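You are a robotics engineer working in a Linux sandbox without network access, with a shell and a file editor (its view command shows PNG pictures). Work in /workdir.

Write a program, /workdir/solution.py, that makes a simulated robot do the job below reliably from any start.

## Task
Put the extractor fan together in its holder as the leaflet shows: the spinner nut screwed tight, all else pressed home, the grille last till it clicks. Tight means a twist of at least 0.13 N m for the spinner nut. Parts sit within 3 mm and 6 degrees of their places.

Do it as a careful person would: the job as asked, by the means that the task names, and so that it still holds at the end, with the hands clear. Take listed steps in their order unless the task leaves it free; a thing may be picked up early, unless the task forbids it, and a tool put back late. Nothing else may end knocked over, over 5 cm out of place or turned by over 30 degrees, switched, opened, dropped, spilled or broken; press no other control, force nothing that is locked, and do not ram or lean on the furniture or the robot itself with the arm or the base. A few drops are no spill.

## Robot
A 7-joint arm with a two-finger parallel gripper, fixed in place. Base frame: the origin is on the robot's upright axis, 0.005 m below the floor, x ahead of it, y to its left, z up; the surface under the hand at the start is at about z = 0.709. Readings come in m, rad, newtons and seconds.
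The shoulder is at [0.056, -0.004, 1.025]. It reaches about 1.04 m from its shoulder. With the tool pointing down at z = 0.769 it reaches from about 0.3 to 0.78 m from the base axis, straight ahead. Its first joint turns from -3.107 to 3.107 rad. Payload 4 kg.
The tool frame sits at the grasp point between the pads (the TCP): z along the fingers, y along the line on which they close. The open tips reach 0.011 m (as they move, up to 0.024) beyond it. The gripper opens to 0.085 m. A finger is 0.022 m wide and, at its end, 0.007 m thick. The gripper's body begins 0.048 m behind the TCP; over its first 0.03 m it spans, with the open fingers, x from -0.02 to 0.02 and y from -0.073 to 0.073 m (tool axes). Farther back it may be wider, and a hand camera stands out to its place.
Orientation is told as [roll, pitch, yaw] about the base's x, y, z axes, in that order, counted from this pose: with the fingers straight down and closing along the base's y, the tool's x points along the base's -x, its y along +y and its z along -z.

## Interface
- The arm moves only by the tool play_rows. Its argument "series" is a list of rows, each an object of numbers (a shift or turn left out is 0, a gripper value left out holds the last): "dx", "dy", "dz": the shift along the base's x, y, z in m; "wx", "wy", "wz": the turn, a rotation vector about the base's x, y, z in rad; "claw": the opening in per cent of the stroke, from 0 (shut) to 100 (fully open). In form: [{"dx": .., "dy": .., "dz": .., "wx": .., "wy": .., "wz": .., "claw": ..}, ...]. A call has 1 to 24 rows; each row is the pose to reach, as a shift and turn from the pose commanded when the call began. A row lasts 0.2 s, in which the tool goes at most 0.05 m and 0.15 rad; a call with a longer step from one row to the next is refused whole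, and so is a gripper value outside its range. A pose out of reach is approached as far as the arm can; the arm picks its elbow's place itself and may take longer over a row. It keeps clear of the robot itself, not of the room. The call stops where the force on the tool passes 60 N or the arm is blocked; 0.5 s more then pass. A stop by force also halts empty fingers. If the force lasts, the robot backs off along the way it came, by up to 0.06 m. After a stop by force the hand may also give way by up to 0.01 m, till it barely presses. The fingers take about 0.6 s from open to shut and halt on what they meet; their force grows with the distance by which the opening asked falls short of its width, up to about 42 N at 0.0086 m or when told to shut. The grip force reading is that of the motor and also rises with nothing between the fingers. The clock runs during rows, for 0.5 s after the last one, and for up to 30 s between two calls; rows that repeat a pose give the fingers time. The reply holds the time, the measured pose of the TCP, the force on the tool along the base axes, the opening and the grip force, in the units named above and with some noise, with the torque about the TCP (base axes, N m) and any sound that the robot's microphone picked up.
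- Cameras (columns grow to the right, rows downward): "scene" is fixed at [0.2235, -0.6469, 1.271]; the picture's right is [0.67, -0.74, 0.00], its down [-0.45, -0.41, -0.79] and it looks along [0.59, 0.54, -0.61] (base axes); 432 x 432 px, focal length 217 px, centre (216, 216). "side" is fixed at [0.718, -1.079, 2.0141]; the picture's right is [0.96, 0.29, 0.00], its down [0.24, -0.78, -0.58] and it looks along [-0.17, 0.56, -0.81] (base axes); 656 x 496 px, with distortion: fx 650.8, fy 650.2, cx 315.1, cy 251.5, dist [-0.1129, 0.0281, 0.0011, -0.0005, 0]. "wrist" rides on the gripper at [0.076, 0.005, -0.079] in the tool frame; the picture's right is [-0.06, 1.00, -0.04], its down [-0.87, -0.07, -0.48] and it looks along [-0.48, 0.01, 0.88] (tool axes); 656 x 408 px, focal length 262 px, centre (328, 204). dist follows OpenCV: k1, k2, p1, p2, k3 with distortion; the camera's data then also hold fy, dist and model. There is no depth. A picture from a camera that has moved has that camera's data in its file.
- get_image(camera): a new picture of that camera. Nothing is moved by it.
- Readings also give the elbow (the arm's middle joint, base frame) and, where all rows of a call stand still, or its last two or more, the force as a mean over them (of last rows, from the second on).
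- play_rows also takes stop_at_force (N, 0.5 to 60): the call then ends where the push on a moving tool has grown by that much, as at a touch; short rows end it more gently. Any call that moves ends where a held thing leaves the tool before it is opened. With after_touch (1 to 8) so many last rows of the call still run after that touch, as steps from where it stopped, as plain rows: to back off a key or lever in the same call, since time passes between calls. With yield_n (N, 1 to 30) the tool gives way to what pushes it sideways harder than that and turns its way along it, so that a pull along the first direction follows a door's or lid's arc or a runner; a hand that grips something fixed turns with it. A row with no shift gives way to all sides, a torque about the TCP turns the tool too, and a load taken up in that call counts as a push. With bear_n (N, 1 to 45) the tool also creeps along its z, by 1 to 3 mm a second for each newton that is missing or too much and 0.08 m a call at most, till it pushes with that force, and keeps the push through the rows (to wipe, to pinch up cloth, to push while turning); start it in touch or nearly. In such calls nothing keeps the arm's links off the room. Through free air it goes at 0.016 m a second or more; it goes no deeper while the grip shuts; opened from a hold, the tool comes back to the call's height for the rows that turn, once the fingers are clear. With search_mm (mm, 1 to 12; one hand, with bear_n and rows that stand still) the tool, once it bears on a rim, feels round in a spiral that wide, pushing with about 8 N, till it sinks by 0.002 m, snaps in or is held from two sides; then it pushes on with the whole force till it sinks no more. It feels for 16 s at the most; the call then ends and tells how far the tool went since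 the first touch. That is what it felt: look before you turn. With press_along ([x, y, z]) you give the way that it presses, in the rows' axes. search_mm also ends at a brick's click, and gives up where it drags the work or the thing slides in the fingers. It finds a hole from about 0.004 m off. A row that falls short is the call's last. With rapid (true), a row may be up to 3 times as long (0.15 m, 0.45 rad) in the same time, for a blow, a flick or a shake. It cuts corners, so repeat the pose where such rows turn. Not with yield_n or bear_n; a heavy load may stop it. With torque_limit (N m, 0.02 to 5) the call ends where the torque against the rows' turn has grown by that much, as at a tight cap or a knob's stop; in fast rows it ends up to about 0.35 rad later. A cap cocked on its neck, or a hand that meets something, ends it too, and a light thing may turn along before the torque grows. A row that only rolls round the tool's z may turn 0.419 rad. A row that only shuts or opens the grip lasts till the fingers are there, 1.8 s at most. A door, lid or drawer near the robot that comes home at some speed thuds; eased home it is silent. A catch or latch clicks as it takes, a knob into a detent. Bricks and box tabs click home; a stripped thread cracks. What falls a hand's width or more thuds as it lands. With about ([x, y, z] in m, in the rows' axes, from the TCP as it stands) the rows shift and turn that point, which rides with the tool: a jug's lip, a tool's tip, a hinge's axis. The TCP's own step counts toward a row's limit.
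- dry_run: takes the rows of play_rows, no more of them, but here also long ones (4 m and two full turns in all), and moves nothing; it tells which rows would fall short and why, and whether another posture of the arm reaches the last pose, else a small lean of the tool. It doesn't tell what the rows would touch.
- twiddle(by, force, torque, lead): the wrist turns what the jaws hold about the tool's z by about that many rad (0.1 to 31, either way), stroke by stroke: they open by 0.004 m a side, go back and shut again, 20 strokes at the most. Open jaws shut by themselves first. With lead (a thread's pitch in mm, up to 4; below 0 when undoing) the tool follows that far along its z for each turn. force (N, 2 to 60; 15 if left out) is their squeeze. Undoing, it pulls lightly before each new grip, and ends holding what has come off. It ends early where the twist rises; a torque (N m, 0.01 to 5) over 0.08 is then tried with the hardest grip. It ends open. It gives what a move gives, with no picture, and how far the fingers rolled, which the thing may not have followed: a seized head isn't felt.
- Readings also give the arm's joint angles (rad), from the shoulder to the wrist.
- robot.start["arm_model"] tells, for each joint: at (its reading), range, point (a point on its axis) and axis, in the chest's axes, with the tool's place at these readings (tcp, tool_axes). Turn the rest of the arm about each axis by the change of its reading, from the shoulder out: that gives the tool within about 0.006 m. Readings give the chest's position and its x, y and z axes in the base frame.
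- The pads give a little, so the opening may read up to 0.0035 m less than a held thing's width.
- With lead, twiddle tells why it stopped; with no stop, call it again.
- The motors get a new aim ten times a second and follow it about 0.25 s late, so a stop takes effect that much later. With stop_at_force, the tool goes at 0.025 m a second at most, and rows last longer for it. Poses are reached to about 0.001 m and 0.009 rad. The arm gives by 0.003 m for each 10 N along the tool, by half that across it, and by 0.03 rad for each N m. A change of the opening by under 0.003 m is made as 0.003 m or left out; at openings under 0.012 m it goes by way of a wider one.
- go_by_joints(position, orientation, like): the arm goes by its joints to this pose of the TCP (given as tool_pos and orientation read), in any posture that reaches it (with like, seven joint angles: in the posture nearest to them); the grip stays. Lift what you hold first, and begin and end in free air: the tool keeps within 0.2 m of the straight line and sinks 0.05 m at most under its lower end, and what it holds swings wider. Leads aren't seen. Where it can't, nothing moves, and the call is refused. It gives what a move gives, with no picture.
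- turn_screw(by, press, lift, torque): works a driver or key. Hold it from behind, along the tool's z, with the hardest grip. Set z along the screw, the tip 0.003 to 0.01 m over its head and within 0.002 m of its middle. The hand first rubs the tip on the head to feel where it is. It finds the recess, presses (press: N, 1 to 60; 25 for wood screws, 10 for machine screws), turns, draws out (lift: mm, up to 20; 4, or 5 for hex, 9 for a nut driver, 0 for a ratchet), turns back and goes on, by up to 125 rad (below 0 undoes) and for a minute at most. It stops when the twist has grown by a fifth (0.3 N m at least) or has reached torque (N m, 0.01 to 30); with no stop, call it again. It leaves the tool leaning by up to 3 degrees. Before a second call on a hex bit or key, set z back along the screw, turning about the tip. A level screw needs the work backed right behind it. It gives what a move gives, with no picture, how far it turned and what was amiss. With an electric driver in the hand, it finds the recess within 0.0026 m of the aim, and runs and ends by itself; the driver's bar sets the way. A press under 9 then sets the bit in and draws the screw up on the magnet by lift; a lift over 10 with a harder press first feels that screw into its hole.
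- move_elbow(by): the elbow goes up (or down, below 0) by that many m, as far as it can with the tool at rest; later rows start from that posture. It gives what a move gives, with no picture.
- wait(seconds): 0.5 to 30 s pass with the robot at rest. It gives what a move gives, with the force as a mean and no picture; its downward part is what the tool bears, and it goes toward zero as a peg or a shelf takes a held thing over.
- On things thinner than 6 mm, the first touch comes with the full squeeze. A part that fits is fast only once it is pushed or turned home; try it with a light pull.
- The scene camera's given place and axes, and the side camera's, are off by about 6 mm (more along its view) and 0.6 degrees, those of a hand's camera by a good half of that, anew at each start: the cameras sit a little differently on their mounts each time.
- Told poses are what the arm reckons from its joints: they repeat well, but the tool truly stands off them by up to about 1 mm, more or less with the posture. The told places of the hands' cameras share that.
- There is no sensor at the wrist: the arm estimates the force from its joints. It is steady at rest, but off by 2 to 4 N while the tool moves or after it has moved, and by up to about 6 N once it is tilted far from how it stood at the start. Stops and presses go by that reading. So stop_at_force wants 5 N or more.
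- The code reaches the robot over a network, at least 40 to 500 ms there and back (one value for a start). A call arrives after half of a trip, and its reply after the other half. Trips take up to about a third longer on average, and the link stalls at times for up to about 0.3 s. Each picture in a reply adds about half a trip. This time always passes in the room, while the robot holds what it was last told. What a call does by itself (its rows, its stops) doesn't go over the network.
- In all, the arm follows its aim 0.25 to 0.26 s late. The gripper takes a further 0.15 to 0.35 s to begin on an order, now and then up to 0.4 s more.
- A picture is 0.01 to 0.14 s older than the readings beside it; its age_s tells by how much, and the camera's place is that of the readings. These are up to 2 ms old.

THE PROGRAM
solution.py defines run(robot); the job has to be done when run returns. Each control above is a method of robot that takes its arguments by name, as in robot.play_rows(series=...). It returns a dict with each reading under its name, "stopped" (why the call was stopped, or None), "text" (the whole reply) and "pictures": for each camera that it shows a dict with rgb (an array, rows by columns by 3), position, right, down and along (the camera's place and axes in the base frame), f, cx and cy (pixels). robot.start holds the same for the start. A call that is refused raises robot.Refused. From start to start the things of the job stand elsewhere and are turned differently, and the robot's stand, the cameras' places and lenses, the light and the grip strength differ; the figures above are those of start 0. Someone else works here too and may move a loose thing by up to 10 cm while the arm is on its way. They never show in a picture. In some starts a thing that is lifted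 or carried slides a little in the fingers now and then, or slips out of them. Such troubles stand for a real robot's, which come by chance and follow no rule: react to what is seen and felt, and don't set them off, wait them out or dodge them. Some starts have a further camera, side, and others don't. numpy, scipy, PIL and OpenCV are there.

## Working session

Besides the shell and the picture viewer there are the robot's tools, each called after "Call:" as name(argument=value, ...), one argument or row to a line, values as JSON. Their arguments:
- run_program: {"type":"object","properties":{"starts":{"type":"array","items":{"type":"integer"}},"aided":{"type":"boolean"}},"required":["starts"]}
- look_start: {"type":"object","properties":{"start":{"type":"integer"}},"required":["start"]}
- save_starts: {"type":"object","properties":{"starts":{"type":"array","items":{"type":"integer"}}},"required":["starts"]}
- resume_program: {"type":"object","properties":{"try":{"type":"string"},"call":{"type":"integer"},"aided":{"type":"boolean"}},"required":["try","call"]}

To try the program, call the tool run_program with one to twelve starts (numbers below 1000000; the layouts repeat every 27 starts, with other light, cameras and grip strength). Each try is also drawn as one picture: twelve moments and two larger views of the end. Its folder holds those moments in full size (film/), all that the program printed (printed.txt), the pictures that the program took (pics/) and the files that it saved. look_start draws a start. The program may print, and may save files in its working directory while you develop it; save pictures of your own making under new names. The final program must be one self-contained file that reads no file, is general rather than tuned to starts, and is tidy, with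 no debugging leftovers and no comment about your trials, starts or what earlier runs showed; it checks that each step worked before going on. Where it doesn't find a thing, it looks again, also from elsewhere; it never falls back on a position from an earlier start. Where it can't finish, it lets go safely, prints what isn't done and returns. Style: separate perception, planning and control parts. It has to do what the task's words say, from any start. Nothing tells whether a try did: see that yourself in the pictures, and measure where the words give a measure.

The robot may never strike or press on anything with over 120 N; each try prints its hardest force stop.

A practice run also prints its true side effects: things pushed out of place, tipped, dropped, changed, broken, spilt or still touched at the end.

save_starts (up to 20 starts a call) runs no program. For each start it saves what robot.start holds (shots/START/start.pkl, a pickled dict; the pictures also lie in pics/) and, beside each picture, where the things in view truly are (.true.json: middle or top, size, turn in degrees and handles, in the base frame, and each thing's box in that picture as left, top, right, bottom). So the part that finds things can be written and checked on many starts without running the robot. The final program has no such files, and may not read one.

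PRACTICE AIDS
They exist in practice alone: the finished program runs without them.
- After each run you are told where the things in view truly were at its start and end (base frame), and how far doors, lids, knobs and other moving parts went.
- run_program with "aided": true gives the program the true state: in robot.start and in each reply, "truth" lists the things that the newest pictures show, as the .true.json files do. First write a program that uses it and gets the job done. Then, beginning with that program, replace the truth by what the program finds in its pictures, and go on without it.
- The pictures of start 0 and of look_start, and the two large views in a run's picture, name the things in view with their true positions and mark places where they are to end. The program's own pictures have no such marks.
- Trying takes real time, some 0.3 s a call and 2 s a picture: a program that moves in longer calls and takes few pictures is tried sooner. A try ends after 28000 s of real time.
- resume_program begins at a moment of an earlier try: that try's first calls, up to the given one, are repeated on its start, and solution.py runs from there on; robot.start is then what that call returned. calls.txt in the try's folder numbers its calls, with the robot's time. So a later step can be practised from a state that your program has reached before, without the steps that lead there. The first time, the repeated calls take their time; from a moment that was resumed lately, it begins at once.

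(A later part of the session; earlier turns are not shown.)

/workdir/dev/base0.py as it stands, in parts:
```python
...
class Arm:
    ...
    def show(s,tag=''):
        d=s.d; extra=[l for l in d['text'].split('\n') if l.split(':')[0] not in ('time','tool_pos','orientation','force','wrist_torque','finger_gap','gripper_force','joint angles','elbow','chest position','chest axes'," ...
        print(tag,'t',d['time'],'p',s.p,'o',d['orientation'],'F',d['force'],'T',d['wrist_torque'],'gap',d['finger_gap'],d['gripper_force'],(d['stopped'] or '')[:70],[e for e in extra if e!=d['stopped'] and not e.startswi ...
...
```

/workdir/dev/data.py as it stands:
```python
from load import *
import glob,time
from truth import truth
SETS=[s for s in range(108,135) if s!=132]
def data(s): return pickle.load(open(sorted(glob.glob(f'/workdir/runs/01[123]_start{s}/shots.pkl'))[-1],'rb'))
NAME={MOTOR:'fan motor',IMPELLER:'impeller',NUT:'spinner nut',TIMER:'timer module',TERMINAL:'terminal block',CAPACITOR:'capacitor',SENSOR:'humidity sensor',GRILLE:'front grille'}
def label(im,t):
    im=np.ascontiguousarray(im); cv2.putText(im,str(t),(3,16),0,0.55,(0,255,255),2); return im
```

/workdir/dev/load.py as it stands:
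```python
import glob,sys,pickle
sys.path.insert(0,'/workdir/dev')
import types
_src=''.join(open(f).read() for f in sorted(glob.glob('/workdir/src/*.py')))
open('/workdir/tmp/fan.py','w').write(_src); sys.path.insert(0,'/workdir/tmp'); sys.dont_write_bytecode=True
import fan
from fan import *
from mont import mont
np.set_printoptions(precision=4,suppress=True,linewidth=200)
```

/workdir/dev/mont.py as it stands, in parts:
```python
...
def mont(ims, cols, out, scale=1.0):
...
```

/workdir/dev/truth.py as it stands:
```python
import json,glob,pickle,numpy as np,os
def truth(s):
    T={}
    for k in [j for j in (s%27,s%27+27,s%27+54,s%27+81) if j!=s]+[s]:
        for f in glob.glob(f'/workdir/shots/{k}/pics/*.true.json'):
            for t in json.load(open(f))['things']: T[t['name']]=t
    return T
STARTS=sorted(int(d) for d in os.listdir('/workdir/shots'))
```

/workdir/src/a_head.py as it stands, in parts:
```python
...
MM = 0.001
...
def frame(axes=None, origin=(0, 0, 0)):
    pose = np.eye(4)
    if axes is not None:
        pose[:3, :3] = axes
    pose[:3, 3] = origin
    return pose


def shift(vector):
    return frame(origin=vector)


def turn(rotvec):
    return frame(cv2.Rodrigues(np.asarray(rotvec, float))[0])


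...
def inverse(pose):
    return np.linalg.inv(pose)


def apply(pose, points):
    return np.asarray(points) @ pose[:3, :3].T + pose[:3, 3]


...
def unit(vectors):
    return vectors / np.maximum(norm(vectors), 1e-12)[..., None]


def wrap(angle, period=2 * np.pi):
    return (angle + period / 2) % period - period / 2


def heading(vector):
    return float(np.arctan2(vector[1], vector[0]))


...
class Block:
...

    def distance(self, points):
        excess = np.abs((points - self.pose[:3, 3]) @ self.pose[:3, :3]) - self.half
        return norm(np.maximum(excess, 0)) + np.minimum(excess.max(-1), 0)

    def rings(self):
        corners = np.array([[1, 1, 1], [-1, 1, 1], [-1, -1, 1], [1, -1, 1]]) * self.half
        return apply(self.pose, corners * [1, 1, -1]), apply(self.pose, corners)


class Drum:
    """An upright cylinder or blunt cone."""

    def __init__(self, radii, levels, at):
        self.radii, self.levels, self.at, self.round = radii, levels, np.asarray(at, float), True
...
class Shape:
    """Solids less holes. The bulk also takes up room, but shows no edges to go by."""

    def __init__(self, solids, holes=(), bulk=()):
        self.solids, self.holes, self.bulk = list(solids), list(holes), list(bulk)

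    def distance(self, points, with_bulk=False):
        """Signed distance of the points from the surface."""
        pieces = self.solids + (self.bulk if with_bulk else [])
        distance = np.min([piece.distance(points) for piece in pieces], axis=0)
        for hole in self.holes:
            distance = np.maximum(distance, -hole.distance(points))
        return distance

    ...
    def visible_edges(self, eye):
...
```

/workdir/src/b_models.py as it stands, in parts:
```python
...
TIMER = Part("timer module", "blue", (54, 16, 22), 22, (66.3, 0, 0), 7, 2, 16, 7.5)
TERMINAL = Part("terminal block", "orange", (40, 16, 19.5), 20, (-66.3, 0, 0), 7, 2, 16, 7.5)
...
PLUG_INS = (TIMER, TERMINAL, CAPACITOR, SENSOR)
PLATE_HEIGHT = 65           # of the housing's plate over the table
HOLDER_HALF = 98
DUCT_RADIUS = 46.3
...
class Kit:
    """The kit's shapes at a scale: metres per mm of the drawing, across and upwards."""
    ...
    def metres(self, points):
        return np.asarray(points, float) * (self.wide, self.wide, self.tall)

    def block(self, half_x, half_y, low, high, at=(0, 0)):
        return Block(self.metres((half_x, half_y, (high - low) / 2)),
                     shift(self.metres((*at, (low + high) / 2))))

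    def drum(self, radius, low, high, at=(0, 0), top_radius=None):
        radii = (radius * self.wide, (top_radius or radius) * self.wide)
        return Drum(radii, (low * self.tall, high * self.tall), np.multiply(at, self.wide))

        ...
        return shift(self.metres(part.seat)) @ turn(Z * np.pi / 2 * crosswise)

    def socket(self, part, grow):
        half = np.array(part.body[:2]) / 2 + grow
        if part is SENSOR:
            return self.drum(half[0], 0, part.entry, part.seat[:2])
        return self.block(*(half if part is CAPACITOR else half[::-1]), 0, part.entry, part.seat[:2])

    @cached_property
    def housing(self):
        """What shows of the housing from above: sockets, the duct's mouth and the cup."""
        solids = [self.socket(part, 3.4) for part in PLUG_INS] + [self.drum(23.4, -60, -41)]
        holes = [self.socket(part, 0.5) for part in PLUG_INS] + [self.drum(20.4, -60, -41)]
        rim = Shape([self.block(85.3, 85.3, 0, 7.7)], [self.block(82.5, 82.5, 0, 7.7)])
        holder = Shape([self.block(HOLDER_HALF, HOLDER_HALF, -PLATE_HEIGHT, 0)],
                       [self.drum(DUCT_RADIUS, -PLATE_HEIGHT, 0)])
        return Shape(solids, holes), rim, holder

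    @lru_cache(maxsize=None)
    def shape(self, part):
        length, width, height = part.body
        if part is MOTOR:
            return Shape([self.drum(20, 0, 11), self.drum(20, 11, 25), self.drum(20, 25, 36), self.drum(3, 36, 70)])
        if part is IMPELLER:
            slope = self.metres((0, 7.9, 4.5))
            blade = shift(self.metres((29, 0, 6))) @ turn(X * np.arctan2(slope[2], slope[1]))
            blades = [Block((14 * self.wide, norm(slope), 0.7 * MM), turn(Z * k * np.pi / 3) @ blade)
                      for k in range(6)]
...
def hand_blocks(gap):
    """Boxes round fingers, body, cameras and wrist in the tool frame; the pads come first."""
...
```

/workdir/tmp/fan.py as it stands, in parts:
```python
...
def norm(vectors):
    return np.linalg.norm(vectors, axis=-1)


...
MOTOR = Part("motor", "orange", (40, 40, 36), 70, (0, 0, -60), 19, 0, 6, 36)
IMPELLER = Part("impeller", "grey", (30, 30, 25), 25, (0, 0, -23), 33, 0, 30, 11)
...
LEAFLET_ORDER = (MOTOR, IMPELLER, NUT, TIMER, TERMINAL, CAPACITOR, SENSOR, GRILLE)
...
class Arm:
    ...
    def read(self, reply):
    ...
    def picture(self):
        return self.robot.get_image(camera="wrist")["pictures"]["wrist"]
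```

View /workdir/tmp/a.png

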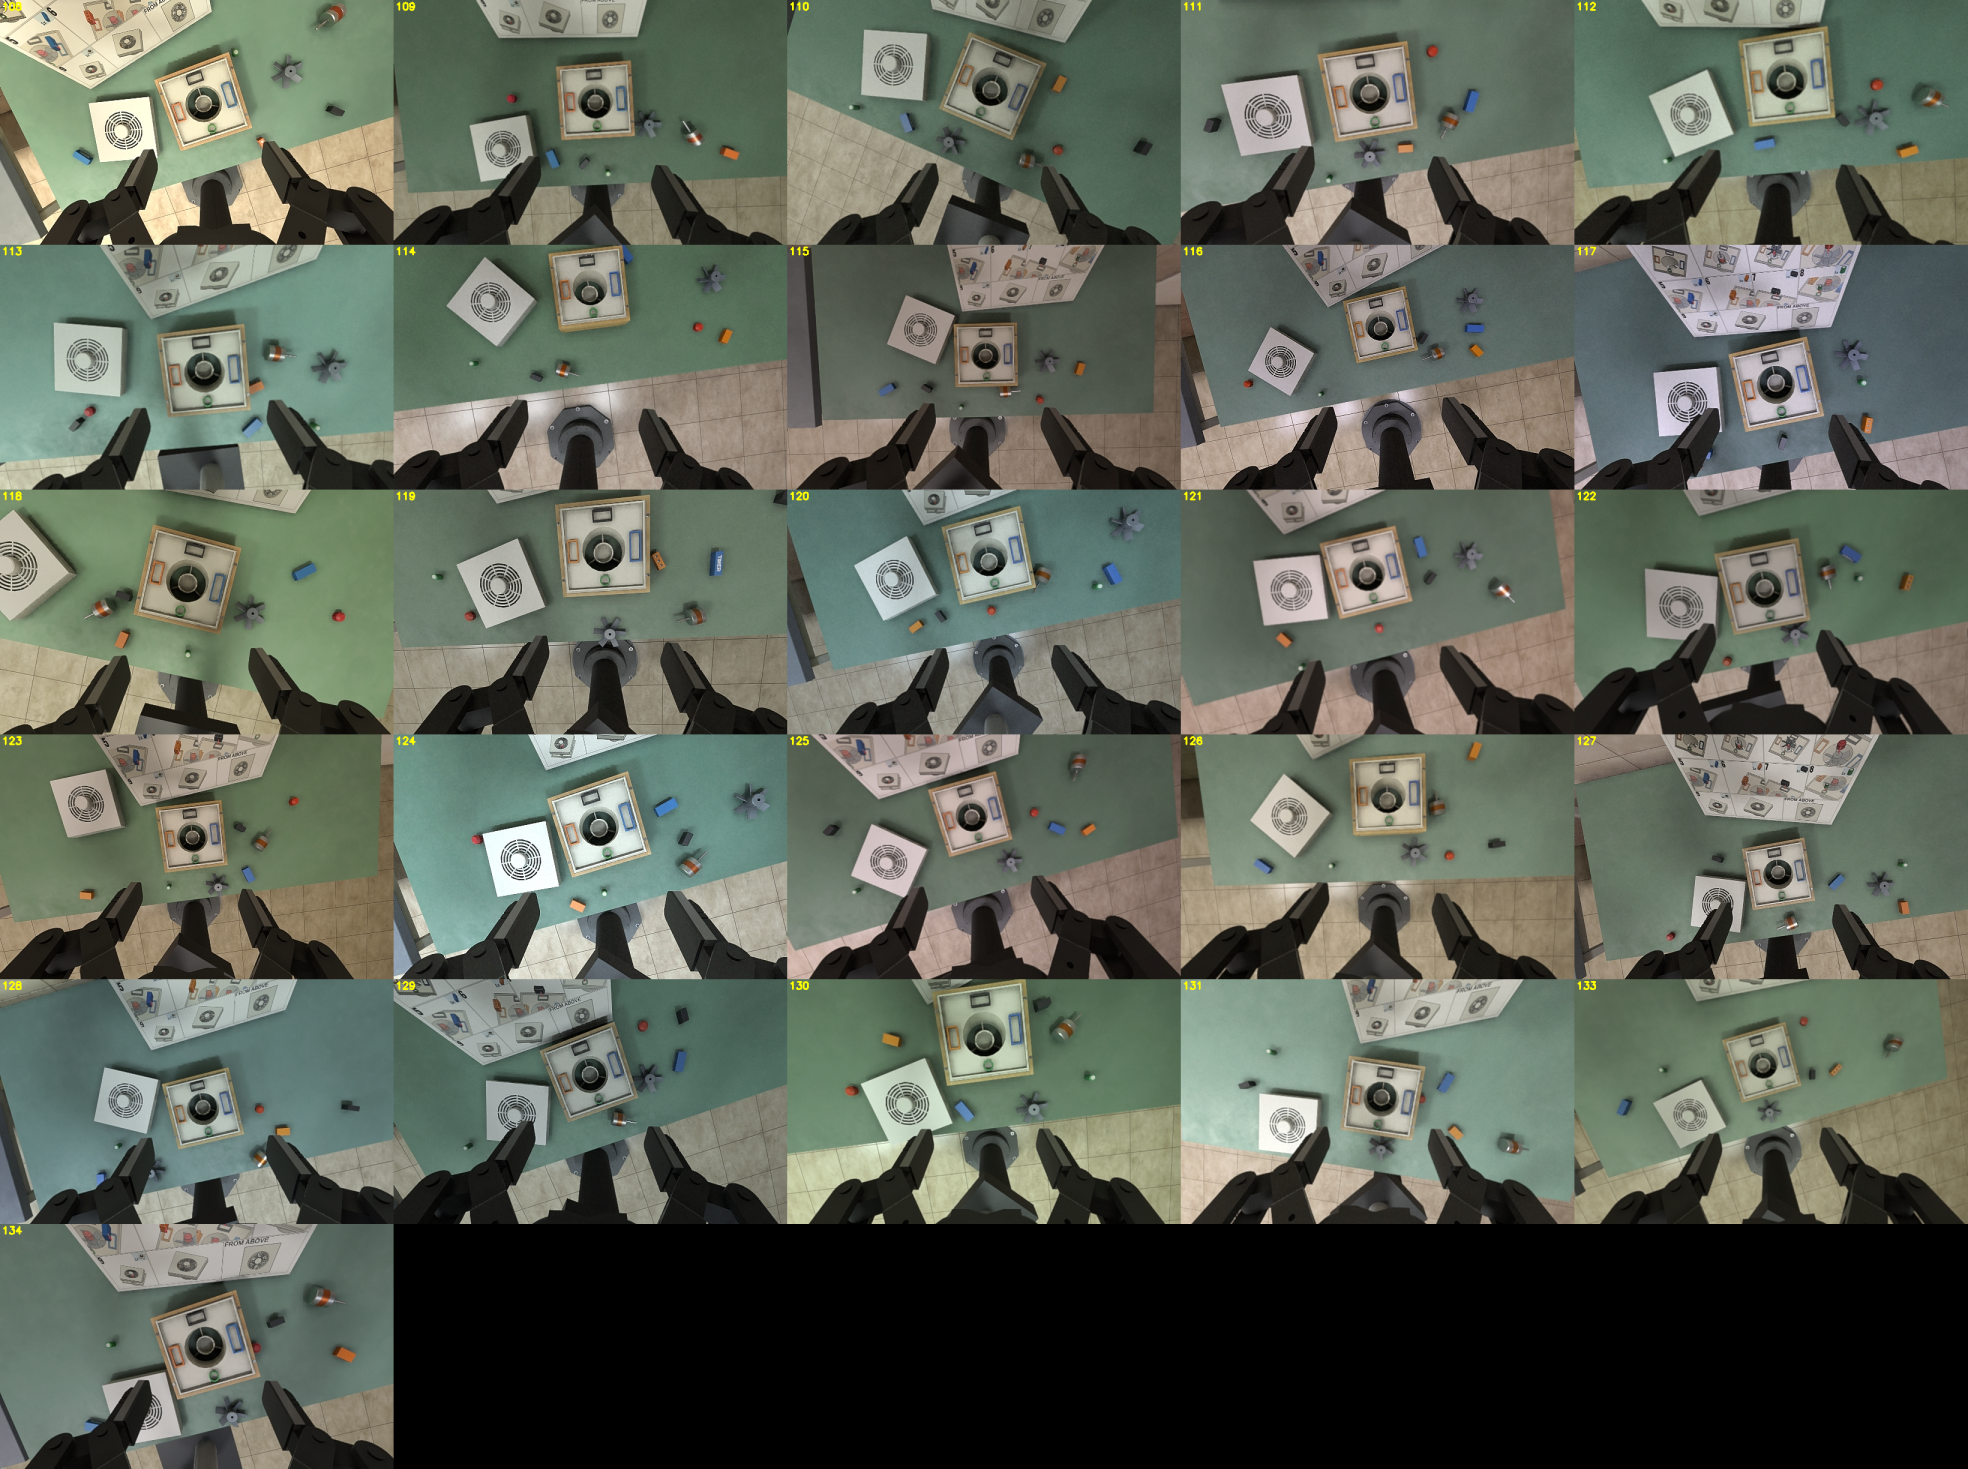

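```bash
cd /workdir/dev && python3 - <<'E'
from data import *
ims=[]
def px(p,P):
    q=np.array([p['right'],p['down'],p['along']])@(np.array(P)-p['position']); return np.array([p['cx'],p['cy']])+p['f']*q[:2]/q[2], q[2]
def crop(p,P,r,sz=120):
    c,d=px(p,P); k=sz/2/(r*p['f']/d)
    return cv2.warpAffine(p['rgb'][...,::-1],np.array([[k,0,sz/2-k*c[0]],[0,k,sz/2-k*c[1]]]),(sz,sz),flags=cv2.INTER_CUBIC)
for s in (108,110,113,114,116,120,121,124,128,130,131,133):
    D=data(s); T=truth(s)
    for part in LEAFLET_ORDER[:7]:
        for d in D['shots']:
            if d['tag']==NAME[part]: ims.append(crop(d['pic'],T[NAME[part]]['centre'],.055 if part in(MOTOR,IMPELLER) else .036))
    P=D['touch']['table']; d=min(D['shots'][:5],key=lambda d:norm(px(d['pic'],P)[0]-[328,204])); I=crop(d['pic'],P,.15); cv2.circle(I,(60,60),3,(0,0,255),-1); ims.append(label(I,s))
mont(ims,15,'../tmp/a.png',1)
E
```

```text
(no output)
```

View /workdir/tmp/a.png

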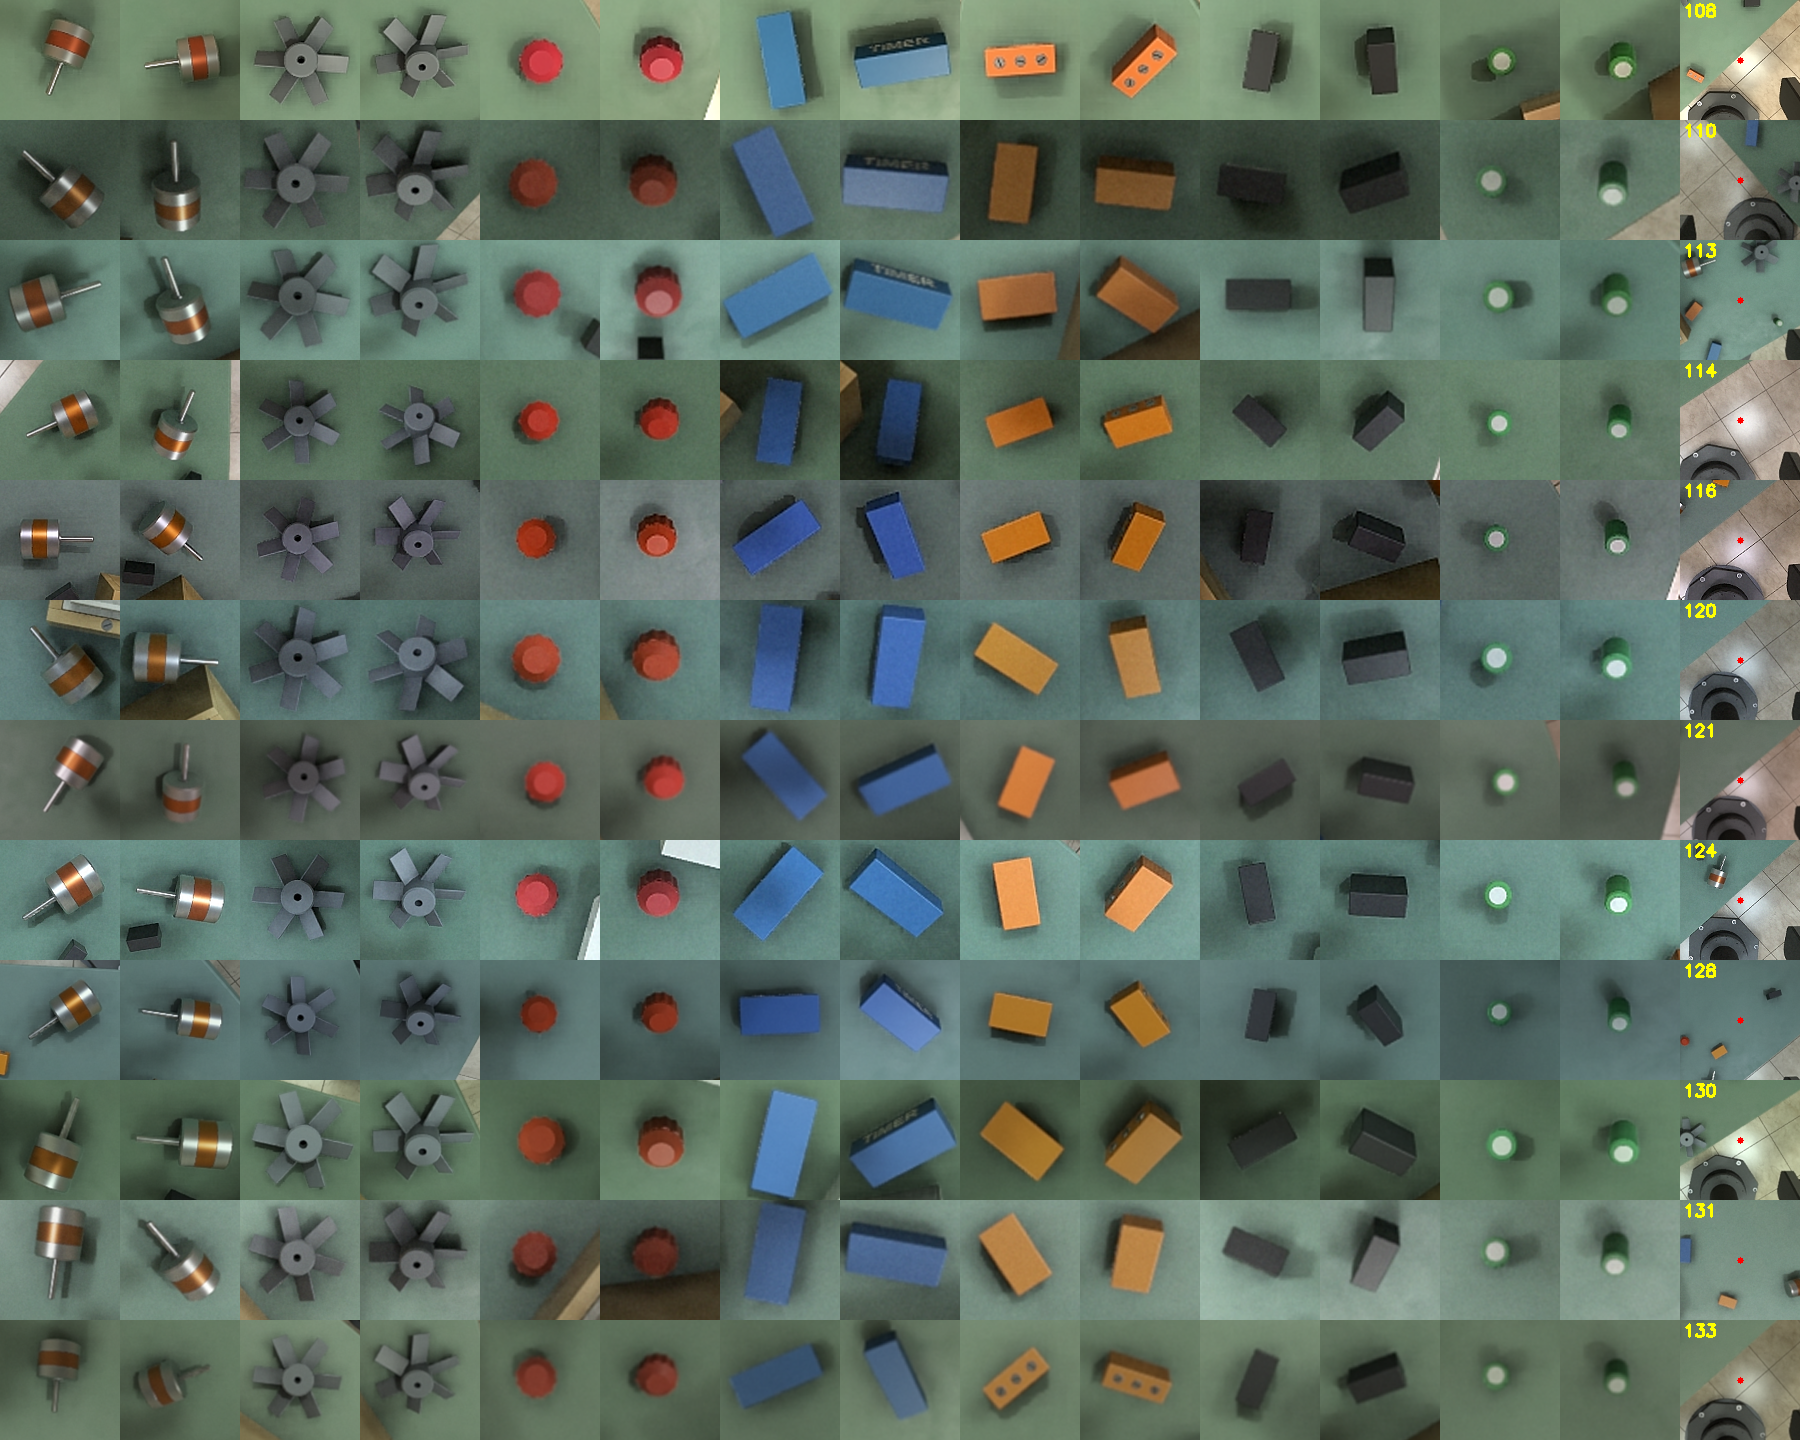

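```bash
cd /workdir && cat > src/c1_view.py <<'E'
# ======================================================================================
# Perception: pictures of the hand's camera
# ======================================================================================

HUES = {"blue": (218, 28, 0.42), "orange": (28, 16, 0.5), "red": (1, 15, 0.5), "green": (128, 28, 0.45)}


@dataclass(frozen=True, eq=False)
class Tuning:
    """What is learnt about camera and light: the error of its told pose, and two colours."""
    mount: np.ndarray = field(default_factory=lambda: np.eye(4))
    white: np.ndarray = field(default_factory=lambda: np.full(3, 180.0))
    table: np.ndarray = field(default_factory=lambda: np.zeros(3))


def chroma_of(colours):
    logs = np.log(colours + 6)
    return logs - logs.mean(-1, keepdims=True)


def grown(mask, pixels):
    """The mask widened by so many pixels, or narrowed if they are negative."""
    disc = cv2.getStructuringElement(cv2.MORPH_ELLIPSE, (2 * abs(pixels) + 1,) * 2)
    return (cv2.dilate if pixels > 0 else cv2.erode)(mask.astype(np.uint8), disc) > 0


def sample(image, pixels, smoothly=cv2.INTER_LINEAR):
    """The image's values at a list or a table of pixel positions."""
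    table = np.asarray(pixels, np.float32).reshape(len(pixels), -1, 2)
    values = cv2.remap(np.asarray(image, np.float32), table[..., 0], table[..., 1], smoothly)
    return values.reshape(np.shape(pixels)[:-1] + image.shape[2:])


def blobs_of(mask, least_area):
    """The convex outlines of a mask's patches."""
    outlines = cv2.findContours(mask.astype(np.uint8), cv2.RETR_EXTERNAL, cv2.CHAIN_APPROX_SIMPLE)[0]
    return [hull for hull in map(cv2.convexHull, outlines) if cv2.contourArea(hull) >= least_area]


def middle_of(outline):
    moments = cv2.moments(outline)
    return np.array([moments["m10"], moments["m01"]]) / moments["m00"]


class View:
    """One picture, with the pose of the tool and the fingers' gap at that moment."""

    def __init__(self, picture, tool, gap, tuning):
        self.picture, self.tool, self.gap, self.tuning = picture, tool, gap, tuning
        self.rgb = np.asarray(picture["rgb"], np.float32)
        axes = np.transpose([picture["right"], picture["down"], picture["along"]])
        self.camera = frame(axes, picture["position"]) @ tuning.mount
        self.to_camera, self.eye = inverse(self.camera), self.camera[:3, 3]
        self.focal, self.centre = picture["f"], np.array([picture["cx"], picture["cy"]]) - 0.5

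    def retuned(self, tuning):
        return View(self.picture, self.tool, self.gap, tuning)

    def flatten(self, local):
        """Pixel positions of points in the camera's frame."""
        return self.centre + self.focal * local[..., :2] / np.maximum(local[..., 2:], 0.005)

    def pixels(self, points):
        return self.flatten(apply(self.to_camera, points))

    def on_level(self, pixel, level):
        """Where the ray through a pixel meets a horizontal plane."""
        ray = self.camera[:3, :3] @ [*(pixel - self.centre) / self.focal, 1]
        return self.eye + ray * (level - self.eye[2]) / min(ray[2], -0.01)

    def mask_of(self, clouds):
        """The pixels that the convex hulls of some clouds of points cover."""
        mask = np.zeros(self.rgb.shape[:2], np.uint8)
        for cloud in clouds:
            cv2.fillConvexPoly(mask, cv2.convexHull(np.round(8 * self.pixels(cloud)).astype(np.int32)), 1, shift=3)
        return mask > 0

    def silhouette(self, pieces, pose):
        return self.mask_of(apply(pose, np.vstack(piece.rings())) for piece in pieces)

    @cached_property
    def clear(self):
        """The pixels that the hand does not cover."""
        hand = grown(self.silhouette(hand_blocks(self.gap)[:11], self.tool), 4)
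        return np.pad(~hand[3:-3, 3:-3], 3)

    def shows(self, pixels):
        return sample(self.clear, pixels) > 0.5

    @cached_property
    def smooth(self):
        return cv2.GaussianBlur(self.rgb, (0, 0), 0.7)

    @cached_property
    def hsv(self):
        """Hue in degrees, saturation, and brightness as a share of white."""
        return cv2.split(cv2.cvtColor(np.float32(self.smooth / self.tuning.white), cv2.COLOR_RGB2HSV))

    def coloured(self, colour):
        hue, saturation, brightness = self.hsv
        if colour == "white":
            return (saturation < 0.25) & (brightness > 0.55) & self.clear
        if colour == "black":
            return (brightness < 0.4) & self.clear
        middle, spread, least = HUES[colour]
        return (np.abs(wrap(hue - middle, 360)) < spread) & (saturation > least) & (brightness > 0.1) & self.clear

    def edge_offsets(self, pixels, normals, reach):
        """How far along its normal each pixel has a colour edge nearby, and how strong that is."""
        steps = np.arange(-reach - 1, reach + 1.01, 0.5)
        across = pixels[:, None] + normals[:, None] * steps[:, None]
        tangents = normals[:, None, ::-1] * [1, -1]
        profiles = np.mean([sample(self.rgb, across + k * tangents, cv2.INTER_CUBIC) for k in (-1, 0, 1)], 0)
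        slopes = norm(profiles[:, 2:] - profiles[:, :-2])
        before, here, after, steps = slopes[:, :-2], slopes[:, 1:-1], slopes[:, 2:], steps[2:-2]
        peaks = here * (here > before) * (here >= after)
        best = np.arange(len(pixels)), (peaks * np.exp(-(steps / reach) ** 2)).argmax(1)
        fraction = (after - before)[best] / np.maximum((2 * here - before - after)[best], 1e-3)
        return steps[best[1]] + 0.25 * np.clip(fraction, -1, 1), peaks[best]

    def outline(self, shape, to_camera):
        """The shape's edge points in sight, with their pixels and their normals in the picture."""
        points, along = shape.visible_edges(inverse(to_camera)[:3, 3])
        pixels = self.flatten(apply(to_camera, points))
        normals = unit(self.flatten(apply(to_camera, points + 0.1 * MM * along)) - pixels)[:, ::-1] * [1, -1]
        seen = self.shows(pixels)
        return points[seen], pixels[seen], normals[seen]


def fit_edges(views, shape, to_camera, spread, reaches=(3, 2, 1.5, 1.5)):
    """Fit the parameters of to_camera(parameters, view), zero at first, to the edges in the views.

    The spread tells how far each may stray. Returns them, and the share of the edges that show.
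    """
    spread = np.asarray(spread, float)
    parameters = np.zeros(len(spread))
    for reach in reaches:
        rows = [np.zeros((0, len(spread) + 2))]
        for view in views:
            points, pixels, normals = view.outline(shape, to_camera(parameters, view))
            if len(points):
                nudged = (view.flatten(apply(to_camera(parameters + step, view), points))
                          for step in 1e-3 * np.diag(spread))
                slopes = [1e3 * ((moved - pixels) * normals).sum(1) for moved in nudged]
                rows.append(np.transpose([*view.edge_offsets(pixels, normals, reach), *slopes]))
        rows = np.vstack(rows)
        if len(rows) < 10:
            return parameters, 0.0
        offsets, strengths, slopes = rows[:, 0], np.minimum(rows[:, 1] / 20, 1), rows[:, 2:]
        step = np.zeros(len(spread))
        for softness in np.linspace(reach, reach / 4, 8):
            weighted = slopes.T * strengths / (1 + ((offsets - slopes @ step) / softness) ** 2)
            step = np.linalg.solve(weighted @ slopes + np.eye(len(spread)), weighted @ offsets - parameters / spread)
        parameters = parameters + step * spread
    return parameters, float(np.mean(strengths * (np.abs(offsets - slopes @ step) < 0.9)))


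def nudge(parameters):
    """A small motion from three shifts and a rotation vector."""
    return shift(parameters[:3]) @ turn(parameters[3:6])


E
cat > src/c2_housing.py <<'E'
# ======================================================================================
# Perception: the housing and the table
# ======================================================================================

def spot_housing(view, level):
    """The pixels of the blue and the orange socket, if the view shows the housing near that level."""
    kit = Kit()
    ring = np.array([[np.cos(a), np.sin(a), 0] for a in np.linspace(0, 2 * np.pi, 24, endpoint=False)])
    plate = kit.metres([(x, y, 0) for x in (-62, -50, 50, 62) for y in (-62, -50, 50, 62)])
    best, best_score = None, 0.6
    blues, oranges = ([middle_of(blob) for blob in blobs_of(grown(view.coloured(part.colour), 1), 60)]
                      for part in (TIMER, TERMINAL))
    for blue, orange in itertools.product(blues, oranges):
        ends = view.on_level(blue, level), view.on_level(orange, level)
        scale = norm(ends[0] - ends[1]) / (2 * kit.metres(TIMER.seat)[0])
        if not 0.55 < scale < 1.8:
            continue
        pose = shift(np.mean(ends, 0)) @ turn(Z * heading(ends[0] - ends[1])) @ frame(scale * np.eye(3))
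        plate_light, duct_light = (sample(view.hsv[2], view.pixels(apply(pose, points)))
                                   for points in (plate, kit.metres(36 * ring - 20 * Z)))
        shares = [np.mean(plate_light > 2 * np.percentile(duct_light, 30))]
        for part in (TIMER, TERMINAL):
            corners = kit.socket(part, 2).rings()[0]
            wall = np.linspace(corners, np.roll(corners, 1, 0), 8).reshape(-1, 3)
            tinted = view.coloured(part.colour)
            shares += [sample(grown(tinted, 2), view.pixels(apply(pose, wall))).mean(),
                       1 - sample(tinted, view.pixels(apply(pose, plate))).mean()]
        if np.prod(shares) > best_score:
            best, best_score = np.array([blue, orange]), np.prod(shares)
    return best


def triangulate_housing(views, level):
    """A first pose and width of the housing, and the camera's error, from views that show it."""
    spots = [(view, pixels) for view in views if (pixels := spot_housing(view, level)) is not None]
    if len(spots) < 2:
        return None
    sockets = np.array([TIMER.seat, TERMINAL.seat]) + 4 * Z

    def misfit(guess):
        points = apply(shift(guess[:3]) @ turn(Z * guess[3]), sockets * guess[4] * MM)
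        errors = [view.flatten(apply(inverse(view.camera @ nudge(guess[5:])), points)) - pixels for view, pixels in spots]
        return np.r_[np.ravel(errors), (guess[4] - 1) / 0.2, guess[5:] / MOUNT_SPREAD]

    blue, orange = (spots[0][0].on_level(pixel, level) for pixel in spots[0][1])
    guess = np.r_[(blue + orange) / 2, heading(blue - orange), 1, np.zeros(6)]
    guess = least_squares(misfit, guess, loss="soft_l1", x_scale=0.01).x
    return shift(guess[:3]) @ turn(Z * guess[3]), guess[4] * MM, nudge(guess[5:])


MOUNT_SPREAD = np.array([4 * MM, 4 * MM, 6 * MM, 0.008, 0.008, 0.008])


def calibrate(views, housing, kit, level_spread):
    """Fit the housing's pose, the kit's scale and the camera's error to close views all round."""
    def to_camera(guess, view):
        stretch = frame(np.diag(1 + guess[[4, 4, 5]]))
        return inverse(view.camera @ nudge(guess[6:])) @ housing @ shift(guess[:3]) @ turn(Z * guess[3]) @ stretch

    spread = [5 * MM, 5 * MM, level_spread, 0.05, 0.03, 0.1, *MOUNT_SPREAD]
    guess, support = fit_edges(views, kit.housing, to_camera, spread)
    kit = Kit(kit.wide * (1 + guess[4]), kit.tall * (1 + guess[5]))
    return housing @ shift(guess[:3]) @ turn(Z * guess[3]), kit, nudge(guess[6:]), support


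E
python3 - <<'E'
import re
p='/workdir/src/b_models.py'; s=open(p).read()
a=s.index('    @cached_property\n    def housing(self):'); b=s.index('    @lru_cache(maxsize=None)\n    def shape')
s=s[:a]+'''    @cached_property
    def housing(self):
        """The housing in its holder; its edges are those of the sockets and the motor's cup."""
        solids = [self.socket(part, 3.4) for part in PLUG_INS] + [self.drum(23.4, -60, -41)]
        holes = [self.socket(part, 0.5) for part in PLUG_INS] + [self.drum(20.4, -60, -41)]
        rim = Shape([self.block(85.3, 85.3, 0, 7.7)], [self.block(82.5, 82.5, -9, 20)])
        holder = Shape([self.block(HOLDER_HALF, HOLDER_HALF, -PLATE_HEIGHT, 0)],
                       [self.drum(DUCT_RADIUS, -2 * PLATE_HEIGHT, PLATE_HEIGHT)])
        return Shape(solids, holes, bulk=[rim, holder])

'''+s[b:]
s=s.replace('PLATE_HEIGHT = 65  ','PLATE_HEIGHT = 65.2')
open(p,'w').write(s)
p='/workdir/src/a_head.py'; s=open(p).read()
s=s.replace('''"""Solids less holes. The bulk also takes up room, but shows no edges to go by."""''','''"""Solids less holes. The bulk is further shapes that take up room, but show no edges to go by."""''')
a=s.index('    def distance(self, points, with_bulk=False):'); b=s.index('    @cached_property\n    def radius')
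s=s[:a]+'''    def distance(self, points):
        """Signed distance of the points from the surface."""
        distance = np.min([piece.distance(points) for piece in self.solids], axis=0)
        for hole in self.holes:
            distance = np.maximum(distance, -hole.distance(points))
        return np.min([distance] + [shape.distance(points) for shape in self.bulk], axis=0)

    @cached_property
    def corners(self):
        rings = [ring for piece in self.solids for ring in piece.rings()]
        return np.vstack(rings + [shape.corners for shape in self.bulk])

'''+s[b:]
open(p,'w').write(s)
E
cat > dev/t_house.py <<'E'
from data import *
out={}
for s in [int(a) for a in sys.argv[1:]] or SETS:
    D=data(s); T=truth(s); t0=time.time(); tun=Tuning()
    V=[View(d['pic'],d['tool'],d['gap'],tun) for d in D['shots']]
    lv=D['start']['tool_pos'][2]-0.27; zp=D['touch']['plate'][2]
    f=''.join('x' if spot_housing(v,lv if i<5 else zp) is not None else '.' for i,v in enumerate(V[:11]))
    r=triangulate_housing(V[5:11],zp)
    if r is None: print(s,f,'none'); continue
    H,w,m=r; kit=Kit(w,w); tun=Tuning(m); H0=H
    for k in range(2):
        H,kit,m,sup=calibrate([v.retuned(tun) for v in V[5:11]],H,kit,5*MM); tun=Tuning(tun.mount@m)
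    dz=(H[2,3]-zp)/MM; H[2,3]=zp
    H,kit,m,sup=calibrate([v.retuned(tun) for v in V[5:11]],H,kit,.01*MM); tun=Tuning(tun.mount@m)
    h=T['fan housing']; out[s]=(H,kit.wide,kit.tall,tun.mount)
    print(s,f,'init',np.round((H0-H)[:3,3]/MM,1),'xy',np.round((H[:2,3]-h['centre'][:2])/MM,1),'dz %.1f yaw %.1f s %.3f sz %.3f sup %.2f'%(dz,np.degrees(heading(H[:,0]))-h['yaw'],kit.wide*176/T['front grille']['size'][0],kit.tall*70/T['fan motor']['size'][2],sup),np.round(tun.mount[:3,3]/MM,1),'%.1fs'%(time.time()-t0))
if len(sys.argv)==1: pickle.dump(out,open('/workdir/tmp/house.pkl','wb'))
E
cd dev && python3 t_house.py
```

```text
108 .....xxx.xx init [ 0.2  0.3 -2.5] xy [-0.   0.2] dz -0.1 yaw 0.1 s 0.988 sz 1.008 sup 0.91 [ 0.6  0.  -0.5] 1.7s
109 .x...xxxxxx init [ 0.5 -0.2 -1.3] xy [0.  0.5] dz 0.2 yaw -0.7 s 0.991 sz 0.989 sup 0.86 [4.3 3.  5.6] 1.6s
110 .....xxxxxx init [ 0.2 -0.1  0.1] xy [-0.2  0.3] dz -0.1 yaw 0.3 s 1.017 sz 1.020 sup 0.83 [ 2.7 -1.8 -1.4] 1.5s
111 .x.x.xxx.xx init [ 0.3 -0.2 -2. ] xy [-0.3 -0.1] dz -0.4 yaw 0.3 s 1.059 sz 1.058 sup 0.85 [-2.7  1.9 -6.1] 1.9s
112 .x...xxx.xx init [ 0.4  0.  -2.5] xy [ 0.4 -0.4] dz -0.0 yaw 0.2 s 1.035 sz 1.034 sup 0.76 [-1.3  2.3 -2.9] 1.6s
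113 .....xxxxxx init [ 0.5  0.  -2.1] xy [-0.4 -0.7] dz -0.3 yaw -0.4 s 1.034 sz 1.029 sup 0.81 [ 0.5  1.6 -1.5] 1.6s
114 .xxx.xxxxxx init [ 0.5 -0.1 -1.8] xy [-0.5 -0.2] dz 0.1 yaw 0.7 s 1.001 sz 1.014 sup 0.89 [-0.  -2.2 -2.2] 1.7s
115 .....xxx.xx init [-0.   0.3 -0.5] xy [ 0.5 -0.6] dz -0.1 yaw -0.5 s 1.021 sz 1.040 sup 0.88 [-3.7  1.1 -1.9] 1.7s
116 .x.x.xxxxxx init [ 0.4  0.2 -2.4] xy [0.2 0.3] dz -0.5 yaw -0.5 s 1.015 sz 1.032 sup 0.90 [ 0.9  0.1 -1.8] 1.7s
117 .xxx.xxxxxx init [ 0.5  0.1 -3.6] xy [0.3 0.1] dz 0.2 yaw -0.9 s 1.039 sz 1.062 sup 0.91 [ 2.4  1.8 -6.6] 1.6s
118 .x...xxxxxx init [ 0.3 -0.1 -0.8] xy [-0.2 -0.9] dz -0.4 yaw 0.7 s 0.942 sz 0.960 sup 0.87 [ 0.3 -0.9  9.3] 1.6s
119 .x..x.xx.xx init [ 0.5 -0.5 -1.9] xy [0.1 0.8] dz -0.1 yaw 0.1 s 1.019 sz 1.044 sup 0.91 [-3.3 -0.4 -2.8] 1.5s
120 .x.x.xxxxxx init [ 0.3 -0.5 -3.3] xy [0.3 0.4] dz 0.2 yaw 0.1 s 1.033 sz 1.060 sup 0.90 [ 0.4  0.1 -5.4] 1.5s
121 .....xxx.xx init [ 0.3 -0.2 -1. ] xy [ 0.4 -0.8] dz -0.5 yaw 0.2 s 1.013 sz 0.984 sup 0.78 [-2.5  0.6 -3.8] 1.3s
122 ......xx.xx init [ 0.9  0.1 -2.1] xy [ 0.4 -0.2] dz -0.6 yaw 0.1 s 1.016 sz 0.976 sup 0.78 [ 0.   2.  -6.1] 1.4s
123 .....xxx.xx init [ 0.3 -0.  -0.3] xy [0.1 0. ] dz -0.1 yaw 0.2 s 1.029 sz 1.034 sup 0.89 [ 0.4 -1.2 -1.8] 1.8s
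124 .x.x.xxxx.x init [ 0.5 -0.2 -3.3] xy [-0.2  0.6] dz 0.4 yaw -0.1 s 1.068 sz 1.090 sup 0.91 [ 0.4  3.6 -9.5] 1.5s
125 .....xxx.xx init [ 0.3  0.2 -0.5] xy [-0.4  0.9] dz -0.3 yaw -0.0 s 1.012 sz 1.016 sup 0.85 [-0.7  1.1 -4.8] 1.4s
126 .....xxx.xx init [ 0.2  0.2 -1.3] xy [-0.4  0.6] dz -0.6 yaw 0.3 s 1.026 sz 1.034 sup 0.83 [ 0.4  2.3 -2.7] 1.4s
127 .....xxx..x init [ 0.1  0.4 -1.2] xy [ 0.3 -0.3] dz -0.5 yaw 0.5 s 1.015 sz 1.025 sup 0.90 [  2.3   0.1 -11.2] 1.5s
128 .x.x.xxxxxx init [ 0.4  0.  -0.9] xy [-0.1  0.4] dz 0.1 yaw 0.8 s 1.033 sz 1.049 sup 0.87 [ -1.    4.2 -12.7] 1.3s
129 .....xxx..x init [ 0.4 -0.2 -3.6] xy [ 0.1 -0.2] dz -0.4 yaw 0.7 s 1.018 sz 1.021 sup 0.90 [ 3.7  0.3 -3.6] 1.4s
130 .xxx.xxx.xx init [ 0.  -0.1 -0.8] xy [-0.1  0.4] dz -0.4 yaw 0.8 s 0.983 sz 0.984 sup 0.87 [-1.9 -2.  -0.4] 1.4s
131 .....xxx.xx init [ 0.1 -0.3  0.8] xy [-0.3  0.6] dz 0.2 yaw 0.0 s 0.975 sz 0.989 sup 0.82 [2.3 1.6 4.7] 1.4s
133 ........... none
134 .xxx.xxxxxx init [ 0.7  0.5 -3.2] xy [0.4 0.3] dz -0.5 yaw -0.3 s 0.986 sz 0.997 sup 0.89 [ 2.1 -0.4 -1.3] 1.3s
```

```bash
cd /workdir/dev && python3 - <<'E'
from data import *
ims=[]
for s in (133,110,122,108,113,131):
    D=data(s); T=truth(s); d=D['shots'][2]; v=View(d['pic'],d['tool'],d['gap'],Tuning())
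    c=v.pixels(T['fan housing']['centre']).astype(int); sl=np.s_[max(0,c[1]-100):c[1]+100,c[0]-100:c[0]+100]
    ch=chroma_of(v.smooth); rb=ch[...,0]-ch[...,2]; rg=ch[...,0]-ch[...,1]
    ims+=[v.rgb[...,::-1][sl].astype('u1'),np.clip(128+128*rb,0,255)[sl].astype('u1'),np.clip(128+200*rg,0,255)[sl].astype('u1')]
mont(ims,6,'../tmp/a.png',1.3)
E
```

```text
(no output)
```

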